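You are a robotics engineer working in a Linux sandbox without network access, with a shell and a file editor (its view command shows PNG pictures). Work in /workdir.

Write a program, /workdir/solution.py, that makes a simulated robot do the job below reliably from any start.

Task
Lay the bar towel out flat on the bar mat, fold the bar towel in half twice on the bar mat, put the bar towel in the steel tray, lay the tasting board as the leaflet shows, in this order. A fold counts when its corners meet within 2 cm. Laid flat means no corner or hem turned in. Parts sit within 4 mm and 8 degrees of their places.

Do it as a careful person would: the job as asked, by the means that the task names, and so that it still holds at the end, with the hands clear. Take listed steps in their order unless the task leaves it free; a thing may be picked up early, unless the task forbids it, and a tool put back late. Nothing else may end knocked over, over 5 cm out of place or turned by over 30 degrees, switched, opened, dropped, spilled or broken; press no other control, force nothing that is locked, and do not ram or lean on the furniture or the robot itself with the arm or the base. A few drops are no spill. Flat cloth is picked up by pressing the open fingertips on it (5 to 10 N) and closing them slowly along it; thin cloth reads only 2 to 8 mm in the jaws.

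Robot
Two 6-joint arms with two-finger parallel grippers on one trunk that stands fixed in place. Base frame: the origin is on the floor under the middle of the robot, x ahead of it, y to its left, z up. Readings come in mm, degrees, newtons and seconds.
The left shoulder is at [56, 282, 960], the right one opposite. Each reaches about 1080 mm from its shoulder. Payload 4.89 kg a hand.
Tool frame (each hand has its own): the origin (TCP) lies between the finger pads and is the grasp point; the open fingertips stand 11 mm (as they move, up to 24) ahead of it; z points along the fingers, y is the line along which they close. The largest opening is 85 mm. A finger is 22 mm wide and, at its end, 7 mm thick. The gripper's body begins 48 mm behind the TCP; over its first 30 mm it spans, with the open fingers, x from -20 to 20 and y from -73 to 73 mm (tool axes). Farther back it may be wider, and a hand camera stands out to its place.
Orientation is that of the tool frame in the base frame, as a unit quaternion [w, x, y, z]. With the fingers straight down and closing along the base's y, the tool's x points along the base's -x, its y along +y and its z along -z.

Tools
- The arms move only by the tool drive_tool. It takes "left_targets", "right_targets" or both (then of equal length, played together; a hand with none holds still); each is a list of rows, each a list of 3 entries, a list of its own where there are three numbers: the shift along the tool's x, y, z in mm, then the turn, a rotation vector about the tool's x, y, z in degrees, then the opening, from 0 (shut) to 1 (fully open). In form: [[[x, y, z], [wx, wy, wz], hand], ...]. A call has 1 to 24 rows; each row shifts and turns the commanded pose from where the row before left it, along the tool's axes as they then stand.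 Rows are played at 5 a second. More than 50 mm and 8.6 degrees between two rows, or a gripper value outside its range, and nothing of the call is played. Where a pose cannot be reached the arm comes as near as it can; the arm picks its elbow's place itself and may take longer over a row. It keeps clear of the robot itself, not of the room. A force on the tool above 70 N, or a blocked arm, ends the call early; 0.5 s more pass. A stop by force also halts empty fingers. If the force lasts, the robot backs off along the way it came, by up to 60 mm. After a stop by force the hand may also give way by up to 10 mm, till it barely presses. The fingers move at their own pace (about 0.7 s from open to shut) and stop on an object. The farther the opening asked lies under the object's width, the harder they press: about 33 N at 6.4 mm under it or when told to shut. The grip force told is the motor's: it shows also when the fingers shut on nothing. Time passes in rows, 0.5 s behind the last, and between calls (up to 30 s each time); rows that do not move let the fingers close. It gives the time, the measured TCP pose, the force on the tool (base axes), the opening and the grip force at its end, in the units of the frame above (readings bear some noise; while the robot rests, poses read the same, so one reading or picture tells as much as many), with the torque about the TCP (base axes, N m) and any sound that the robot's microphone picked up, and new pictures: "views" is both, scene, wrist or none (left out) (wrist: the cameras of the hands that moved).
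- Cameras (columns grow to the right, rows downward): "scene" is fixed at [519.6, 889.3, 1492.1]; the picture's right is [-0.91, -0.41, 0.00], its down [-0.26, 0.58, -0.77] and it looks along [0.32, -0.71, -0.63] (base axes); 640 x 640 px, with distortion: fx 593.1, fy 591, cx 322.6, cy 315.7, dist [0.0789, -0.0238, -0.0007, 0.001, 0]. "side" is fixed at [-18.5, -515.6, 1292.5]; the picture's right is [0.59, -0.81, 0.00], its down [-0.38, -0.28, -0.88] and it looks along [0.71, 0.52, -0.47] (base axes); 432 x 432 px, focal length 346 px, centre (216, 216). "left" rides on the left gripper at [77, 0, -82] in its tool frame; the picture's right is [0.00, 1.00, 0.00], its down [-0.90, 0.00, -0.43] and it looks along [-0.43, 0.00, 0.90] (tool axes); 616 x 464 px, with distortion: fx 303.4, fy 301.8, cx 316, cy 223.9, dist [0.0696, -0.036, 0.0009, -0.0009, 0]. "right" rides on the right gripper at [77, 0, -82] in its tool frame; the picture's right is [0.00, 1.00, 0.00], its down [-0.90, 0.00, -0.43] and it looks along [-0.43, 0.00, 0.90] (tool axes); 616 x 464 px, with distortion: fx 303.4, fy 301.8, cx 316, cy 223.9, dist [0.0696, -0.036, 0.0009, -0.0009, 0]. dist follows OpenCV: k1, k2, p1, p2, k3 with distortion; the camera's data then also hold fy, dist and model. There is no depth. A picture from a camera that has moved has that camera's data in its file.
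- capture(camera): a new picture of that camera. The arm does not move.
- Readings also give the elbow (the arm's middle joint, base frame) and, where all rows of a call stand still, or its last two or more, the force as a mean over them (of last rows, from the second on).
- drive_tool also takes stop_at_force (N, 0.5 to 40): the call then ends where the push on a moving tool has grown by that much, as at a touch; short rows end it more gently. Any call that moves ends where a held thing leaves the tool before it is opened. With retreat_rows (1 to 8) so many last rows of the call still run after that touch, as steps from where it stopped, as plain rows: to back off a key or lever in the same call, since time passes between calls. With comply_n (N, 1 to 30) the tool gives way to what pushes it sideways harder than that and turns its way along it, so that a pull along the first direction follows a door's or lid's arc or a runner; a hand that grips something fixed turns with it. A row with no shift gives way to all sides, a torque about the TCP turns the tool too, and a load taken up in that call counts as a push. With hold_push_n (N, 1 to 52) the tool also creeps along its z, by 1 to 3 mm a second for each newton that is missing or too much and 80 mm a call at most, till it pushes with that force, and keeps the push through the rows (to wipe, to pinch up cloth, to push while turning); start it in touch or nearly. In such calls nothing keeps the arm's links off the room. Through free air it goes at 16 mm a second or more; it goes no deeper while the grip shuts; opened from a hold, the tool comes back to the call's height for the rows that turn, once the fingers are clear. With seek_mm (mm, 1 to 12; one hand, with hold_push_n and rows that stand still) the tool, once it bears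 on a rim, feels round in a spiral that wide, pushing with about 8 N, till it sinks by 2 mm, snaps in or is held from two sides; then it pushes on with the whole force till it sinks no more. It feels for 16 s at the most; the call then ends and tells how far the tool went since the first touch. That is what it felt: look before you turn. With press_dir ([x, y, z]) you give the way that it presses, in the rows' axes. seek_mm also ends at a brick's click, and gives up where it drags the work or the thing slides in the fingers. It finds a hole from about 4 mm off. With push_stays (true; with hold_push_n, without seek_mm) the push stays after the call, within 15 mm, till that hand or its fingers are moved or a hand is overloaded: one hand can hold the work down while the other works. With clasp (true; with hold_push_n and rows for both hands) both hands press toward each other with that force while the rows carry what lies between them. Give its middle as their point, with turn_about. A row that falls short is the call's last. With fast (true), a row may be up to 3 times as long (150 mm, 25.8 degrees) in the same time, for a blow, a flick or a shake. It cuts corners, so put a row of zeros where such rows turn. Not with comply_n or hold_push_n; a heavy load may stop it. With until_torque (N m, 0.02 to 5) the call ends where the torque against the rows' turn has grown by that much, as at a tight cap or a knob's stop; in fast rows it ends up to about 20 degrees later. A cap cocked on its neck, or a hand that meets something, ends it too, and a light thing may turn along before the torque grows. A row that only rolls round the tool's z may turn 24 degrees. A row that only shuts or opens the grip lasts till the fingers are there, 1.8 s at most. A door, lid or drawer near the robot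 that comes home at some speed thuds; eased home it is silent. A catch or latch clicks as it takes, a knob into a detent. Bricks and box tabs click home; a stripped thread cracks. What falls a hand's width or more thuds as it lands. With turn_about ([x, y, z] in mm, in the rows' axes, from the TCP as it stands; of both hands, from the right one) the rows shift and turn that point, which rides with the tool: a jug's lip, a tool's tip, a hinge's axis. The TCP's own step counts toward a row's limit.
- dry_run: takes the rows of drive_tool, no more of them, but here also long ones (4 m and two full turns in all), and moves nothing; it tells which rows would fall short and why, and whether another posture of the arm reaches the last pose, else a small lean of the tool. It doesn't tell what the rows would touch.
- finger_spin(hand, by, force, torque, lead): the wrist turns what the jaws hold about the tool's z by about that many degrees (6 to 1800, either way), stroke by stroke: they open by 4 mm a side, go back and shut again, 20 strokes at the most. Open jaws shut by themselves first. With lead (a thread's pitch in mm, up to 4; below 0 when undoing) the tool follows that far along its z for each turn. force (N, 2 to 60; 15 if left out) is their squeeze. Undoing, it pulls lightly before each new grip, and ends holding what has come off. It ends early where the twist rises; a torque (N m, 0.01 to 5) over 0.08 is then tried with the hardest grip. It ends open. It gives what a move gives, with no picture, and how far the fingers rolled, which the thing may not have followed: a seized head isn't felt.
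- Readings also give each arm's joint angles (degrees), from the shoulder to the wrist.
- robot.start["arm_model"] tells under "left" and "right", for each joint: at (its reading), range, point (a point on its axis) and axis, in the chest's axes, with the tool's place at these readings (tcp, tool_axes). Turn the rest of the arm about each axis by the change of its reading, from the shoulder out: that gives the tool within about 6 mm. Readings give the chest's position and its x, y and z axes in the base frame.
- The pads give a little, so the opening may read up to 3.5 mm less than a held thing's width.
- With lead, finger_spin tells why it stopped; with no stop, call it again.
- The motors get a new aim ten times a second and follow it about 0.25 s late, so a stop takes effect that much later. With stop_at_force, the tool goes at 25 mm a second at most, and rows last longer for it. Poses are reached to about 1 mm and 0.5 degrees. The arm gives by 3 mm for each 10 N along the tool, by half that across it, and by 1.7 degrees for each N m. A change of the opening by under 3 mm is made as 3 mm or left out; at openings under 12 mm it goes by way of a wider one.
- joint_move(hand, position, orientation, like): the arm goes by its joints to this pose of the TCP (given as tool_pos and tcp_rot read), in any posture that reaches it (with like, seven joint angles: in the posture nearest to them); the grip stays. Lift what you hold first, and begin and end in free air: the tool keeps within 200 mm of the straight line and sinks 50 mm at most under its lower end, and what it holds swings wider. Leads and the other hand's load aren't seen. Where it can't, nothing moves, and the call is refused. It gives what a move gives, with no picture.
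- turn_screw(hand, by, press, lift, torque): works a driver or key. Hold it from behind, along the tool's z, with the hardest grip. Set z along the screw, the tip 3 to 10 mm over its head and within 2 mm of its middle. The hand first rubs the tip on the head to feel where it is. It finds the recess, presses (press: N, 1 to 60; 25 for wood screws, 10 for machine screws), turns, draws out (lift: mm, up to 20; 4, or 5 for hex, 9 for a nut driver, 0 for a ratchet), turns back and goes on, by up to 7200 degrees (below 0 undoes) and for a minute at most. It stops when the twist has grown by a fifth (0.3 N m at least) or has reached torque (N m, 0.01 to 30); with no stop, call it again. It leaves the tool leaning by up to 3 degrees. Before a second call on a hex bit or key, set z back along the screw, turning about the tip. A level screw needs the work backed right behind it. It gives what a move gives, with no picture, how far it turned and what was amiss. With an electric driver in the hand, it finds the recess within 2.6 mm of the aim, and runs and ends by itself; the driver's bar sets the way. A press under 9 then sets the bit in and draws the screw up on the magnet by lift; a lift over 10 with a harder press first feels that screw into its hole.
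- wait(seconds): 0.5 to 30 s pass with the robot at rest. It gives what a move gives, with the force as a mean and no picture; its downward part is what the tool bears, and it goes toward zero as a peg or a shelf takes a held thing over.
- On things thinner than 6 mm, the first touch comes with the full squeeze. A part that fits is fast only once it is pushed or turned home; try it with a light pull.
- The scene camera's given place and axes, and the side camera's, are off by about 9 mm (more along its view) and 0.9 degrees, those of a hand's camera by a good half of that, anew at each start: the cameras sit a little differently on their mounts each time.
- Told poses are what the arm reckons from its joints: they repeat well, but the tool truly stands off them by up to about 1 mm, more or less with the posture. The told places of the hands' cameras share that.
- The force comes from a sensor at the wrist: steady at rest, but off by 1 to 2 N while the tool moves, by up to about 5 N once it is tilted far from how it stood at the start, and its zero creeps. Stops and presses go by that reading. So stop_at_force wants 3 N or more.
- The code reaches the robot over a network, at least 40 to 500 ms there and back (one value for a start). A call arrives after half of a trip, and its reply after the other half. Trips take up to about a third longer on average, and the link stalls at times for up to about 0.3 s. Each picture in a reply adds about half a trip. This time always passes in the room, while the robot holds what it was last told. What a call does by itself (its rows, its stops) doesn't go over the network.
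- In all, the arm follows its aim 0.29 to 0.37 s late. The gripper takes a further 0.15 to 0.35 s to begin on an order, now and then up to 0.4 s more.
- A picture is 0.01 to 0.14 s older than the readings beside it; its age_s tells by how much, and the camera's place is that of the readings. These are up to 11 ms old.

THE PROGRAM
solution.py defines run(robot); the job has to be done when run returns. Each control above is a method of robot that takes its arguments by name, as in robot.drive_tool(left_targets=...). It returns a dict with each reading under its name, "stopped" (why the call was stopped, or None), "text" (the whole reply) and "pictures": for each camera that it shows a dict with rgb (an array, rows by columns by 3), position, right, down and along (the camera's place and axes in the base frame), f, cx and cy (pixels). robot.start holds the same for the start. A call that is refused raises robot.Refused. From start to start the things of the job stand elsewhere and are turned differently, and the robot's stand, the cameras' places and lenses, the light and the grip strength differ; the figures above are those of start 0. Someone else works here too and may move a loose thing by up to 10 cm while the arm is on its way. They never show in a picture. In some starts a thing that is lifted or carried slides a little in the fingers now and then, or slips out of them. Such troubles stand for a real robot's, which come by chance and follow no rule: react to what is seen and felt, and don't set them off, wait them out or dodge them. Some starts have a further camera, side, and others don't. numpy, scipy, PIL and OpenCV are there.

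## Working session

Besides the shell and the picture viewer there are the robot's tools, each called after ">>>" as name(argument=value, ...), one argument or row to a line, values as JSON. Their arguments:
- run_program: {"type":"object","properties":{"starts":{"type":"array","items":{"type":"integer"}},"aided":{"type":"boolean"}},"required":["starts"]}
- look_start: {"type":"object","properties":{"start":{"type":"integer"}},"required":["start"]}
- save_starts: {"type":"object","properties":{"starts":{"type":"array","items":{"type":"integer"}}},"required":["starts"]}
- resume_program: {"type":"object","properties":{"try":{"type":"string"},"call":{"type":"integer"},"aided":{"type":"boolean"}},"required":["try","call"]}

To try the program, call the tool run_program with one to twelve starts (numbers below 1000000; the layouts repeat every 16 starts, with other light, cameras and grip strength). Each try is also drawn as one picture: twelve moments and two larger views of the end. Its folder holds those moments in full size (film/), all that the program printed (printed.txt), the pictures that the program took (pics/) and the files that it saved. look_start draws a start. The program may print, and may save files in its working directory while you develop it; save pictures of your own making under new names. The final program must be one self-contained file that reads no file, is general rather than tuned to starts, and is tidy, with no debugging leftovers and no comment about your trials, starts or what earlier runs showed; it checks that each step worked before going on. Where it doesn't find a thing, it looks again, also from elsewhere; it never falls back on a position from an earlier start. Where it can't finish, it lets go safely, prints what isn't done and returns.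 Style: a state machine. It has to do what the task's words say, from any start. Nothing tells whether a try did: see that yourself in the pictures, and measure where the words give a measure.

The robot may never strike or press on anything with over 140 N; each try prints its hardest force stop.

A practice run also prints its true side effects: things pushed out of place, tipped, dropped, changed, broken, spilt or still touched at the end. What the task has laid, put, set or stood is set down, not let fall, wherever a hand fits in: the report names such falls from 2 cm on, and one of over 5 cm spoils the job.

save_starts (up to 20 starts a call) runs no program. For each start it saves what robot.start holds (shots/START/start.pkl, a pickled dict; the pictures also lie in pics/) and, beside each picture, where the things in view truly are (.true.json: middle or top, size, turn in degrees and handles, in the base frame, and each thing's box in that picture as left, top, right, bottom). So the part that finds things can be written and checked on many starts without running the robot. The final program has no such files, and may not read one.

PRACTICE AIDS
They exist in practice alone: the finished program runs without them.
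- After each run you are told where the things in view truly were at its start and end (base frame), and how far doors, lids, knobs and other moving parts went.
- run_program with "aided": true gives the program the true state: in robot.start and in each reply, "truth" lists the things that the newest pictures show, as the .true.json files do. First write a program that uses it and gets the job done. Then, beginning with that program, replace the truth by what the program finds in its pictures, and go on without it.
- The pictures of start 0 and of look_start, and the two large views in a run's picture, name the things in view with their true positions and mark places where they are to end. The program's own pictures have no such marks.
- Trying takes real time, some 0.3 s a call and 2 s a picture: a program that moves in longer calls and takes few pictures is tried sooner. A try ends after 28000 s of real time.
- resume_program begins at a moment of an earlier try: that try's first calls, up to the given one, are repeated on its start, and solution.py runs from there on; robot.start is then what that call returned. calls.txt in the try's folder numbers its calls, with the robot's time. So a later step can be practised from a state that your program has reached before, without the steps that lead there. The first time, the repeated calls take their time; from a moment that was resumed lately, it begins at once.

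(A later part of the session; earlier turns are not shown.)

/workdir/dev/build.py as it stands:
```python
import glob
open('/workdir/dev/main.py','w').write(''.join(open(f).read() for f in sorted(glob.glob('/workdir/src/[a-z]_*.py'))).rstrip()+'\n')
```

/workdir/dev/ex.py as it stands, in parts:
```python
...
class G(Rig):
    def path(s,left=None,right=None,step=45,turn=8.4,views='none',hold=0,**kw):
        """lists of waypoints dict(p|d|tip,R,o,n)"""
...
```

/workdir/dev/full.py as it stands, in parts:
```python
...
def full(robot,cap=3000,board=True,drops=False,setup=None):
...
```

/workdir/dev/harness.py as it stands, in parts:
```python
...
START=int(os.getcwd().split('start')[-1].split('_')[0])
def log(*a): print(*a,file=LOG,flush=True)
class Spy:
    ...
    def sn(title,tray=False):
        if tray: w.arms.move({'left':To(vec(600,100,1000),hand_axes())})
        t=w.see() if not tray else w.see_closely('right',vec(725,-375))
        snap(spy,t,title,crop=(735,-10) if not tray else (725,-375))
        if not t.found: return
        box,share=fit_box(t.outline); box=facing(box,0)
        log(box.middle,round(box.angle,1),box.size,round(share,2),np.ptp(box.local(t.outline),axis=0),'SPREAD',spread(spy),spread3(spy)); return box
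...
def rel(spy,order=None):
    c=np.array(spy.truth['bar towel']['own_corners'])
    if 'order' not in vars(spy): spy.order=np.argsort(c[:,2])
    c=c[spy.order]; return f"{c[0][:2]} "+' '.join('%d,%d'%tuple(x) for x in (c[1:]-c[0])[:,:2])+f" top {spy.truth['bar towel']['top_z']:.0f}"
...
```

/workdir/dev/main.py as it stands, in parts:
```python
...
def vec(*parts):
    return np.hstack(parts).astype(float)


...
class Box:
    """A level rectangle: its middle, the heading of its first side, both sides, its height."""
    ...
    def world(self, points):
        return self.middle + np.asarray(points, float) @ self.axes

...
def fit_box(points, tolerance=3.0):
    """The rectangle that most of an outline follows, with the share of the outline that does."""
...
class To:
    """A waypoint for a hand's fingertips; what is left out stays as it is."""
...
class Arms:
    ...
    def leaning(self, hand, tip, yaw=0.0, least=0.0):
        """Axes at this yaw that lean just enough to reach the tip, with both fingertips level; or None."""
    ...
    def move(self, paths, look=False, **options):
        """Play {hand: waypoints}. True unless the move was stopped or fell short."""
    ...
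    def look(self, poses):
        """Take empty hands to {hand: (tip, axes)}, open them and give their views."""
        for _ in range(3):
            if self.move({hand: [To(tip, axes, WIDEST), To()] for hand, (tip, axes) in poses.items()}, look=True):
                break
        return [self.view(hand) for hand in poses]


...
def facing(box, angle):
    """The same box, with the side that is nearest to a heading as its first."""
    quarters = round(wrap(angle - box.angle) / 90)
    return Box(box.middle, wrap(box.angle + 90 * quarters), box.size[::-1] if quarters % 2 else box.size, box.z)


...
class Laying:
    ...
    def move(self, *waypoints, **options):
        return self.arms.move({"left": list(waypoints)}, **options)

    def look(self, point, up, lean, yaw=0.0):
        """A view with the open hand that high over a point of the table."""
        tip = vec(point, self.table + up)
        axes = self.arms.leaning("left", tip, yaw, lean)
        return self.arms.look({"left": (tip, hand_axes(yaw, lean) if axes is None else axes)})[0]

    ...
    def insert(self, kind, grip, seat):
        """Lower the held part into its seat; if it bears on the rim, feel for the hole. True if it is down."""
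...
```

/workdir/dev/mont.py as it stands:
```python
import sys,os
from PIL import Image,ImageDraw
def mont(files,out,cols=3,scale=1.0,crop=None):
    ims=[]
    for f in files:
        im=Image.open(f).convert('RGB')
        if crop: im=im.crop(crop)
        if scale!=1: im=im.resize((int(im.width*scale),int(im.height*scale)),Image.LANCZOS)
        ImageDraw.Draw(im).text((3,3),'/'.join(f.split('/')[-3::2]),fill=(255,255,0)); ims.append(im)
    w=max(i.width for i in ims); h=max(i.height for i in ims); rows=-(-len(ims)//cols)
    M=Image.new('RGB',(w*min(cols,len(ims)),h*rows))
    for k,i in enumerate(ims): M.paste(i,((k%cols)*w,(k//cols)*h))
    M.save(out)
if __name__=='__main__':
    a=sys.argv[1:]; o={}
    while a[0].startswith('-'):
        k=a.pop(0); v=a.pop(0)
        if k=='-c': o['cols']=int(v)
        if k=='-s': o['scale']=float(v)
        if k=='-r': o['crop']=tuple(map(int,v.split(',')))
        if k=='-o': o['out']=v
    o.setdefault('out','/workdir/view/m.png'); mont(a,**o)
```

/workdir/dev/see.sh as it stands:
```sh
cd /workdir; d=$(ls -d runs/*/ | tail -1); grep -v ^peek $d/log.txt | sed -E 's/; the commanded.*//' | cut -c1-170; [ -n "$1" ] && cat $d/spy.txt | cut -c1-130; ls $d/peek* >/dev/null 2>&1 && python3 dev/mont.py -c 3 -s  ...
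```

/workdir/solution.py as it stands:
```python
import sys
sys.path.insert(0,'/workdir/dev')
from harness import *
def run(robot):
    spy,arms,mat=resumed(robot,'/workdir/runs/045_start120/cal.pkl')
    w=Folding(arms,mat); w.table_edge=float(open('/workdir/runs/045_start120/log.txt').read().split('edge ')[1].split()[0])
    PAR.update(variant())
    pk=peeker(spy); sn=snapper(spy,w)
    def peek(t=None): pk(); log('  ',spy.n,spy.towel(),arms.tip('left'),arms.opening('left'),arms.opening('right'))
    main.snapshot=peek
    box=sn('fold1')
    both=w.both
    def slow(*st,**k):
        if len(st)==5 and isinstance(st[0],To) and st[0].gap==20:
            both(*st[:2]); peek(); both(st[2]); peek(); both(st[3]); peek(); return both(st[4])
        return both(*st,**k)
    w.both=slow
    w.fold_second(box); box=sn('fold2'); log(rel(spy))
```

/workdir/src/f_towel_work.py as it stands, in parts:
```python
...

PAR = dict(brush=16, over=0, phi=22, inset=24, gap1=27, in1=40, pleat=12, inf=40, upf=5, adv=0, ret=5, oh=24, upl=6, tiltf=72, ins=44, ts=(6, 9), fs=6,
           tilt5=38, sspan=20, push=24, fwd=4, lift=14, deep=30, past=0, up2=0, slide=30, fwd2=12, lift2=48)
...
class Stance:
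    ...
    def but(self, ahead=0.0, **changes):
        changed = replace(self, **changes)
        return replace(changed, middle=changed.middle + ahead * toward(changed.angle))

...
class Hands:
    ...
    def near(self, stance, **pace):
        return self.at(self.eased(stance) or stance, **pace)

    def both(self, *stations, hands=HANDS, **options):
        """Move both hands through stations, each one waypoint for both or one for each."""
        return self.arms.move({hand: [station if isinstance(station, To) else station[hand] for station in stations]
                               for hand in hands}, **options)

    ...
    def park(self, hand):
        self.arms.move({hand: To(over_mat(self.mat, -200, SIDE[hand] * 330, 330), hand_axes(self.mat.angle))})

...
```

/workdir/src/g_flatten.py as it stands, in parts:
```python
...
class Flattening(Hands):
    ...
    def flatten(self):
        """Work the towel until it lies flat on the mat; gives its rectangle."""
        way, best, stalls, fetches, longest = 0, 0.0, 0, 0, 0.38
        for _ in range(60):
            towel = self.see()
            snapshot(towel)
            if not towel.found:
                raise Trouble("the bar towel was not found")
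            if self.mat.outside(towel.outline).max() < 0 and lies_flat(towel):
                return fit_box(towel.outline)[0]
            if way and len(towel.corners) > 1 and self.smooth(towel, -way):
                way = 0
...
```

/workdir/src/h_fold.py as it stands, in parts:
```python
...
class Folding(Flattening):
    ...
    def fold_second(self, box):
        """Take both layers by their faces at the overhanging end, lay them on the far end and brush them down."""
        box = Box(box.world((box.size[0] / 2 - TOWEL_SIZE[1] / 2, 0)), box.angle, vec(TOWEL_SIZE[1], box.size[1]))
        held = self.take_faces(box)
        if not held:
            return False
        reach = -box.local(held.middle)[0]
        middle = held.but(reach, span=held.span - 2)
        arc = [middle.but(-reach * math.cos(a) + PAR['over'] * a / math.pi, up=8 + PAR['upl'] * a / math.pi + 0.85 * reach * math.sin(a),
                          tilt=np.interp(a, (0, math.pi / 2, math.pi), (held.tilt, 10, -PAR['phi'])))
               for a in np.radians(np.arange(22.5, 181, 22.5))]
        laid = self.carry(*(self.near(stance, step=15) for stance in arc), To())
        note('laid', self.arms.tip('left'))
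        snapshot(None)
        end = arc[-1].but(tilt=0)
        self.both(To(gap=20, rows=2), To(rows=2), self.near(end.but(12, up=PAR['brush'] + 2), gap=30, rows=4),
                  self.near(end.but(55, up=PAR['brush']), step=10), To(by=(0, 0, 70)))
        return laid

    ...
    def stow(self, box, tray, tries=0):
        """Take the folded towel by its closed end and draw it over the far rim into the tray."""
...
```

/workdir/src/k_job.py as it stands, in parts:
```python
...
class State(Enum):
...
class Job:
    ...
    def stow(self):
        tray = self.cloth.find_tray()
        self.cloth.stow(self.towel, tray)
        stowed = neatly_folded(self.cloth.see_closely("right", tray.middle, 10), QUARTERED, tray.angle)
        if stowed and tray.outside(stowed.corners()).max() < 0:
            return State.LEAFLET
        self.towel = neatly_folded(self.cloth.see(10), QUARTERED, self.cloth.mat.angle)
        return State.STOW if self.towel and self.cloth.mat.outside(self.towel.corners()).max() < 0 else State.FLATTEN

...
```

View /workdir/view/m.png

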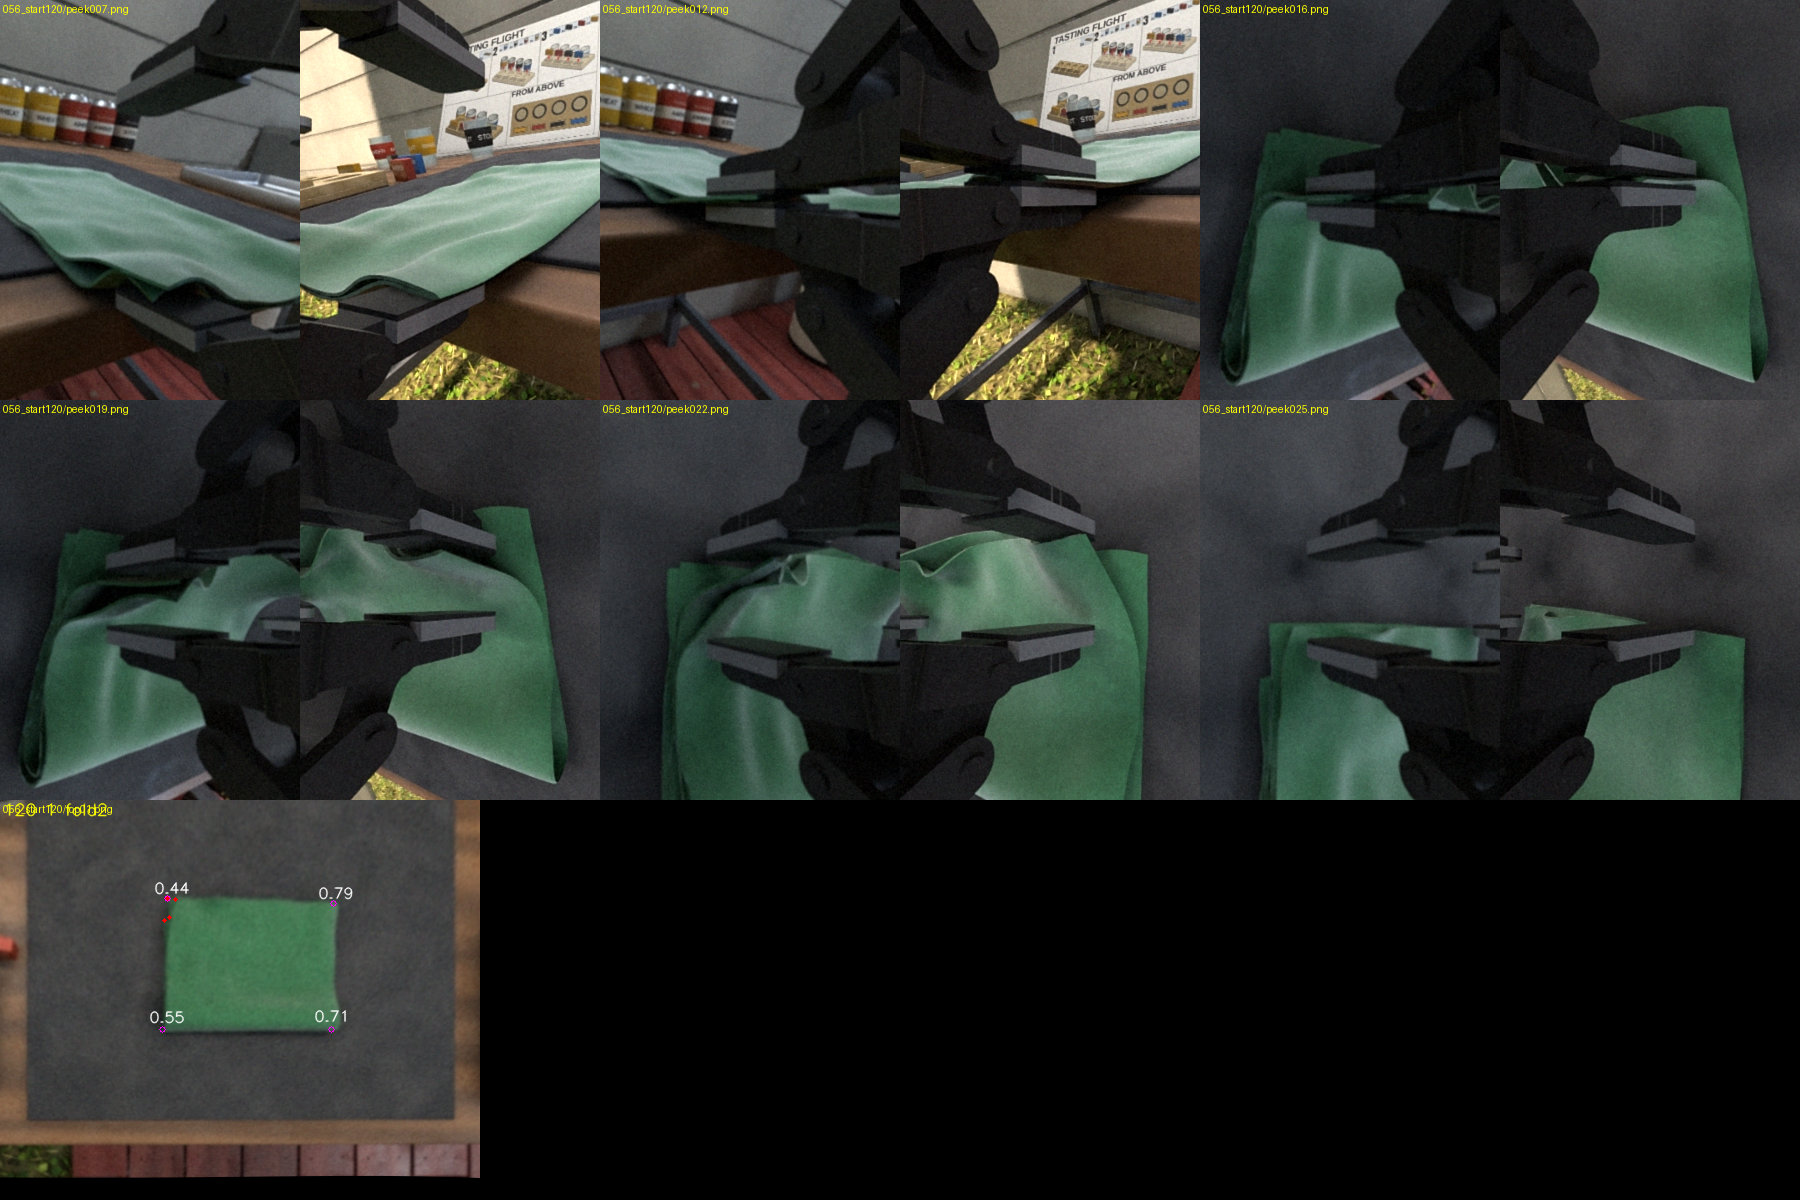

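```bash
cd /workdir; python3 - <<'E'
s=open('src/h_fold.py').read()
s=s.replace('''        self.both(To(gap=20, rows=2), To(rows=2), self.near(end.but(12, up=PAR['brush'] + 2), gap=30, rows=4),
                  self.near(end.but(55, up=PAR['brush']), step=10), To(by=(0, 0, 70)))
''','''        self.both(To(gap=20, rows=2), To(rows=2), self.near(end.but(PAR['b1'], up=PAR['brush'] + 2), gap=70, rows=5), To(rows=2),
                  self.near(end.but(PAR['b2'], up=PAR['brush']), step=10), To(by=(0, 0, 70)))
''')
open('src/h_fold.py','w').write(s)
s=open('src/f_towel_work.py').read()
s=s.replace("brush=16,","brush=12, b1=20, b2=65,")
open('src/f_towel_work.py','w').write(s)
s=open('solution.py').read()
s=s.replace("len(st)==5","len(st)==6").replace("both(*st[:2]); peek(); both(st[2]); peek(); both(st[3]); peek(); return both(st[4])","both(*st[:4]); peek(); both(st[4]); peek(); return both(st[5])")
s=s.replace("main.snapshot=peek\n","")
s=s.replace("    box=sn('fold1')","box=sn('fold1')")
s=s.replace("log(rel(spy))\n","log(rel(spy))\n    main.snapshot=peek; log(w.stow(box,Box(vec(725,-375),0,vec(184,234),744))); sn('tray',True); log(rel(spy))\n")
open('solution.py','w').write(s)
E
python3 dev/build.py; cat solution.py | tail -12
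```

```text
    PAR.update(variant())
    pk=peeker(spy); sn=snapper(spy,w)
    def peek(t=None): pk(); log('  ',spy.n,spy.towel(),arms.tip('left'),arms.opening('left'),arms.opening('right'))
    box=sn('fold1')
    both=w.both
    def slow(*st,**k):
        if len(st)==6 and isinstance(st[0],To) and st[0].gap==20:
            both(*st[:4]); peek(); both(st[4]); peek(); return both(st[5])
        return both(*st,**k)
    w.both=slow
    w.fold_second(box); box=sn('fold2'); log(rel(spy))
    main.snapshot=peek; log(w.stow(box,Box(vec(725,-375),0,vec(184,234),744))); sn('tray',True); log(rel(spy))
```

>>> resume_program(
  try="045_start120",
  call=67,
  aided=true,
)

```text
start 120: the program ran to its end; ended at 339 s after 51 calls; force stops 0; side effects: none; picture: runs/057_start120/film.png
truly, at the start (base frame, mm): bar towel middle [945.0, -341.0, 761.0], its own corners [[885.0, -362.0, 741.0], [950.0, -431.0, 759.0], [985.0, -422.0, 744.0], [872.0, -274.0, 741.0]], 20% lying open; bar mat top [800.0, -10.0, 744.0], turned -90.0 degrees; towel tray top [725.0, -375.0, 744.0], turned -90.0 degrees; yellow taster glass middle [902.0, 334.0, 776.0], turned -111.0 degrees; yellow name block middle [793.0, 395.0, 756.0], turned -84.0 degrees; red taster glass middle [935.0, 518.0, 776.0], turned -68.0 degrees; red name block middle [787.0, 236.0, 756.0], turned -101.0 degrees; black taster glass middle [944.0, 226.0, 776.0], turned -124.0 degrees; black name block middle [898.0, 432.0, 756.0], turned -110.0 degrees; blue taster glass middle [967.0, 418.0, 776.0], turned -104.0 degrees; blue name block middle [838.0, 288.0, 756.0], turned -87.0 degrees; tasting board middle [705.0, 370.0, 755.0], turned -90.0 degrees; steel tray middle [725.0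, -375.0, 751.0], turned -90.0 degrees
truly, at the end (base frame, mm): bar towel middle [723.0, -371.0, 749.0], its own corners [[797.0, -298.0, 745.0], [784.0, -298.0, 746.0], [783.0, -294.0, 745.0], [789.0, -301.0, 753.0]], 26% lying open; bar mat top [800.0, -10.0, 744.0], turned -90.0 degrees; towel tray top [724.0, -375.0, 744.0], turned -90.0 degrees; yellow taster glass middle [902.0, 334.0, 776.0], turned -111.0 degrees; yellow name block middle [793.0, 395.0, 756.0], turned -84.0 degrees; red taster glass middle [935.0, 518.0, 776.0], turned -68.0 degrees; red name block middle [787.0, 236.0, 756.0], turned -101.0 degrees; black taster glass middle [944.0, 226.0, 776.0], turned -124.0 degrees; black name block middle [898.0, 432.0, 756.0], turned -110.0 degrees; blue taster glass middle [967.0, 418.0, 776.0], turned -104.0 degrees; blue name block middle [838.0, 288.0, 756.0], turned -87.0 degrees; steel tray middle [724.0, -375.0, 751.0], turned -90.0 degrees; tasting board middle [705.0, 370.0, 755.0], turned -90.0 degrees
```

```bash
cd /workdir; bash dev/see.sh
```

```text
VARIANT over=0
== 0 fold1 t223 #1 real9 (568 62 725) (816 61 746) (815 66 745) (571 56 717) open 0.5 top 752
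[696. -19.] 0.8 [247. 167.] 0.98 [250. 171.] SPREAD 248 249
223s #1 depth 26.3 o 85.1 84.8
   !! 7 stopped in row 4 (right hand): the held thing left the tool
239s #7 grip 14.4 31.8 o 2.9 2.3
242s #8 grip 37.6 38.1 o 2.3 2.3
249s #10 laid [793.  44. 761.] o 2.3 2.3
   13 (835 64 745) (818 61 746) (815 66 745) (824 60 753) open 0.26 top 768 [811.  46. 755.] 70.0 70.4
   16 (835 64 745) (818 61 746) (815 66 745) (824 60 753) open 0.26 top 768 [858.  46. 755.] 70.0 70.4
== 1 fold2 t262 #18 real111 (835 64 745) (818 61 746) (815 66 745) (824 60 753) open 0.26 top 768
[769. -18.] -0.6 [130. 168.] 0.95 [132. 170.] SPREAD 20 20
[835.  64.] -20,2 -17,-3 -11,-4 top 768
281s #24 grip 38.2 o 82.8 3.2
   28 (835 64 745) (818 62 746) (815 66 745) (825 60 753) open 0.22 top 790 [766.  43. 781.] 79.9 3.2
292s #30 grip 37.5 o 4.9 3.2
   33 (835 64 745) (818 62 746) (815 66 745) (825 60 753) open 0.25 top 776 [738.  44. 756.] 4.9 29.5
   37 (835 67 746) (819 62 745) (816 67 745) (826 62 753) open 0.23 top 811 [747.  44. 791.] 4.9 79.9
308s #39 grip 37.8 o 4.9 3.6
   41 (835 66 746) (819 62 745) (816 67 745) (826 61 753) open 0.24 top 811 [747.  44. 791.] 4.9 3.6
   45 (795 -297 745) (782 -297 746) (780 -293 745) (787 -300 754) open 0.23 top 787 [ 698. -311.  754.] 5.2 4.0
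True
== 2 tray t338 #51 real366 (797 -298 745) (784 -298 746) (783 -294 745) (789 -301 753) open 0.26 top 763
[ 730. -376.] -4.6 [126. 168.] 0.97 [132. 170.] SPREAD 15 15
[ 797. -298.] -14,4 -13,0 -8,-3 top 763
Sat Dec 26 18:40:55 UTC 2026
```

View /workdir/view/m.png

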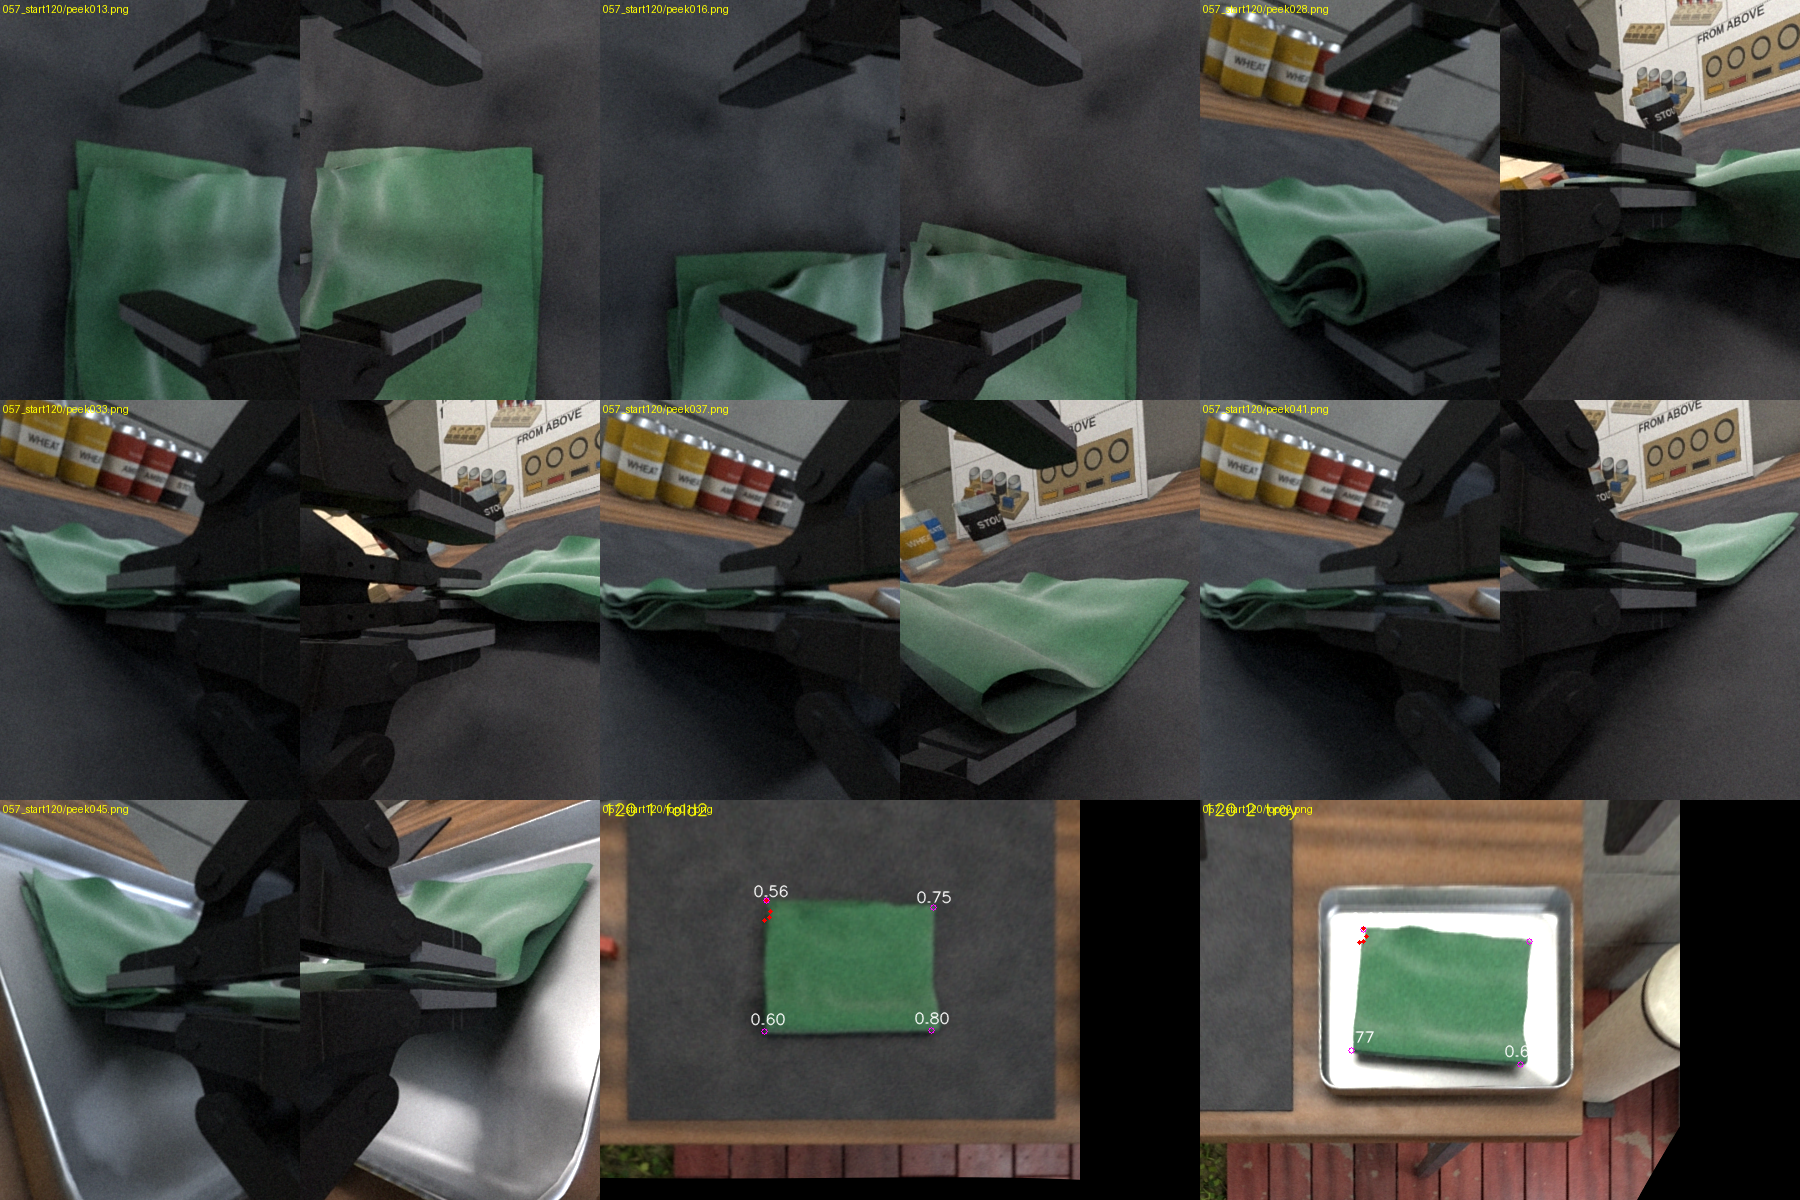

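```bash
cd /workdir; sed -i 's/over=0,/over=-7,/' src/f_towel_work.py; sed -i 's/for _ in range(60):/for _ in range(100):/' src/g_flatten.py; sed -i 's/self.cloth.stow(self.towel, tray)/self.cloth.stow(self.towel, tray, self.visits[State.STOW] - 1)/' src/k_job.py; python3 dev/build.py
cat > solution.py <<'E'
import sys
sys.path.insert(0,'/workdir/dev')
from full import *
def run(robot):
    if START%2: PAR.update(gap1=35,pleat=16)
    def setup(job,spy,rnd):
        w=job.cloth; find=w.find_tray; arms=job.arms
        def close(tag,box):
            c=box.world(box.size/2-20); out=[]
            for d,lean in (((-75,0),12),((-110,-40),30)):
                tip=vec(c+d,w.mat.z+75); ax=arms.leaning('right',tip,least=lean)
                if ax is not None: out+=arms.look({'right':(tip,ax)})
            arms.move({'right':To(by=(0,0,120))})
            pickle.dump((out,box,spy.truth['bar towel'],w.mat),open(f'close_{tag}_{spy.n}.pkl','wb'))
        def find2():
            w.park('left'); close('mat',job.towel); return find()
        w.find_tray=find2
        sc=w.see_closely
        def sc2(hand,middle,up=0):
            t=sc(hand,middle,up)
            if job.state is State.STOW and t.found: close('tray',facing(fit_box(t.outline)[0],0))
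            return t
        w.see_closely=sc2
    full(robot,cap=1200,board=False,setup=setup)
E
```

```text
(no output)
```

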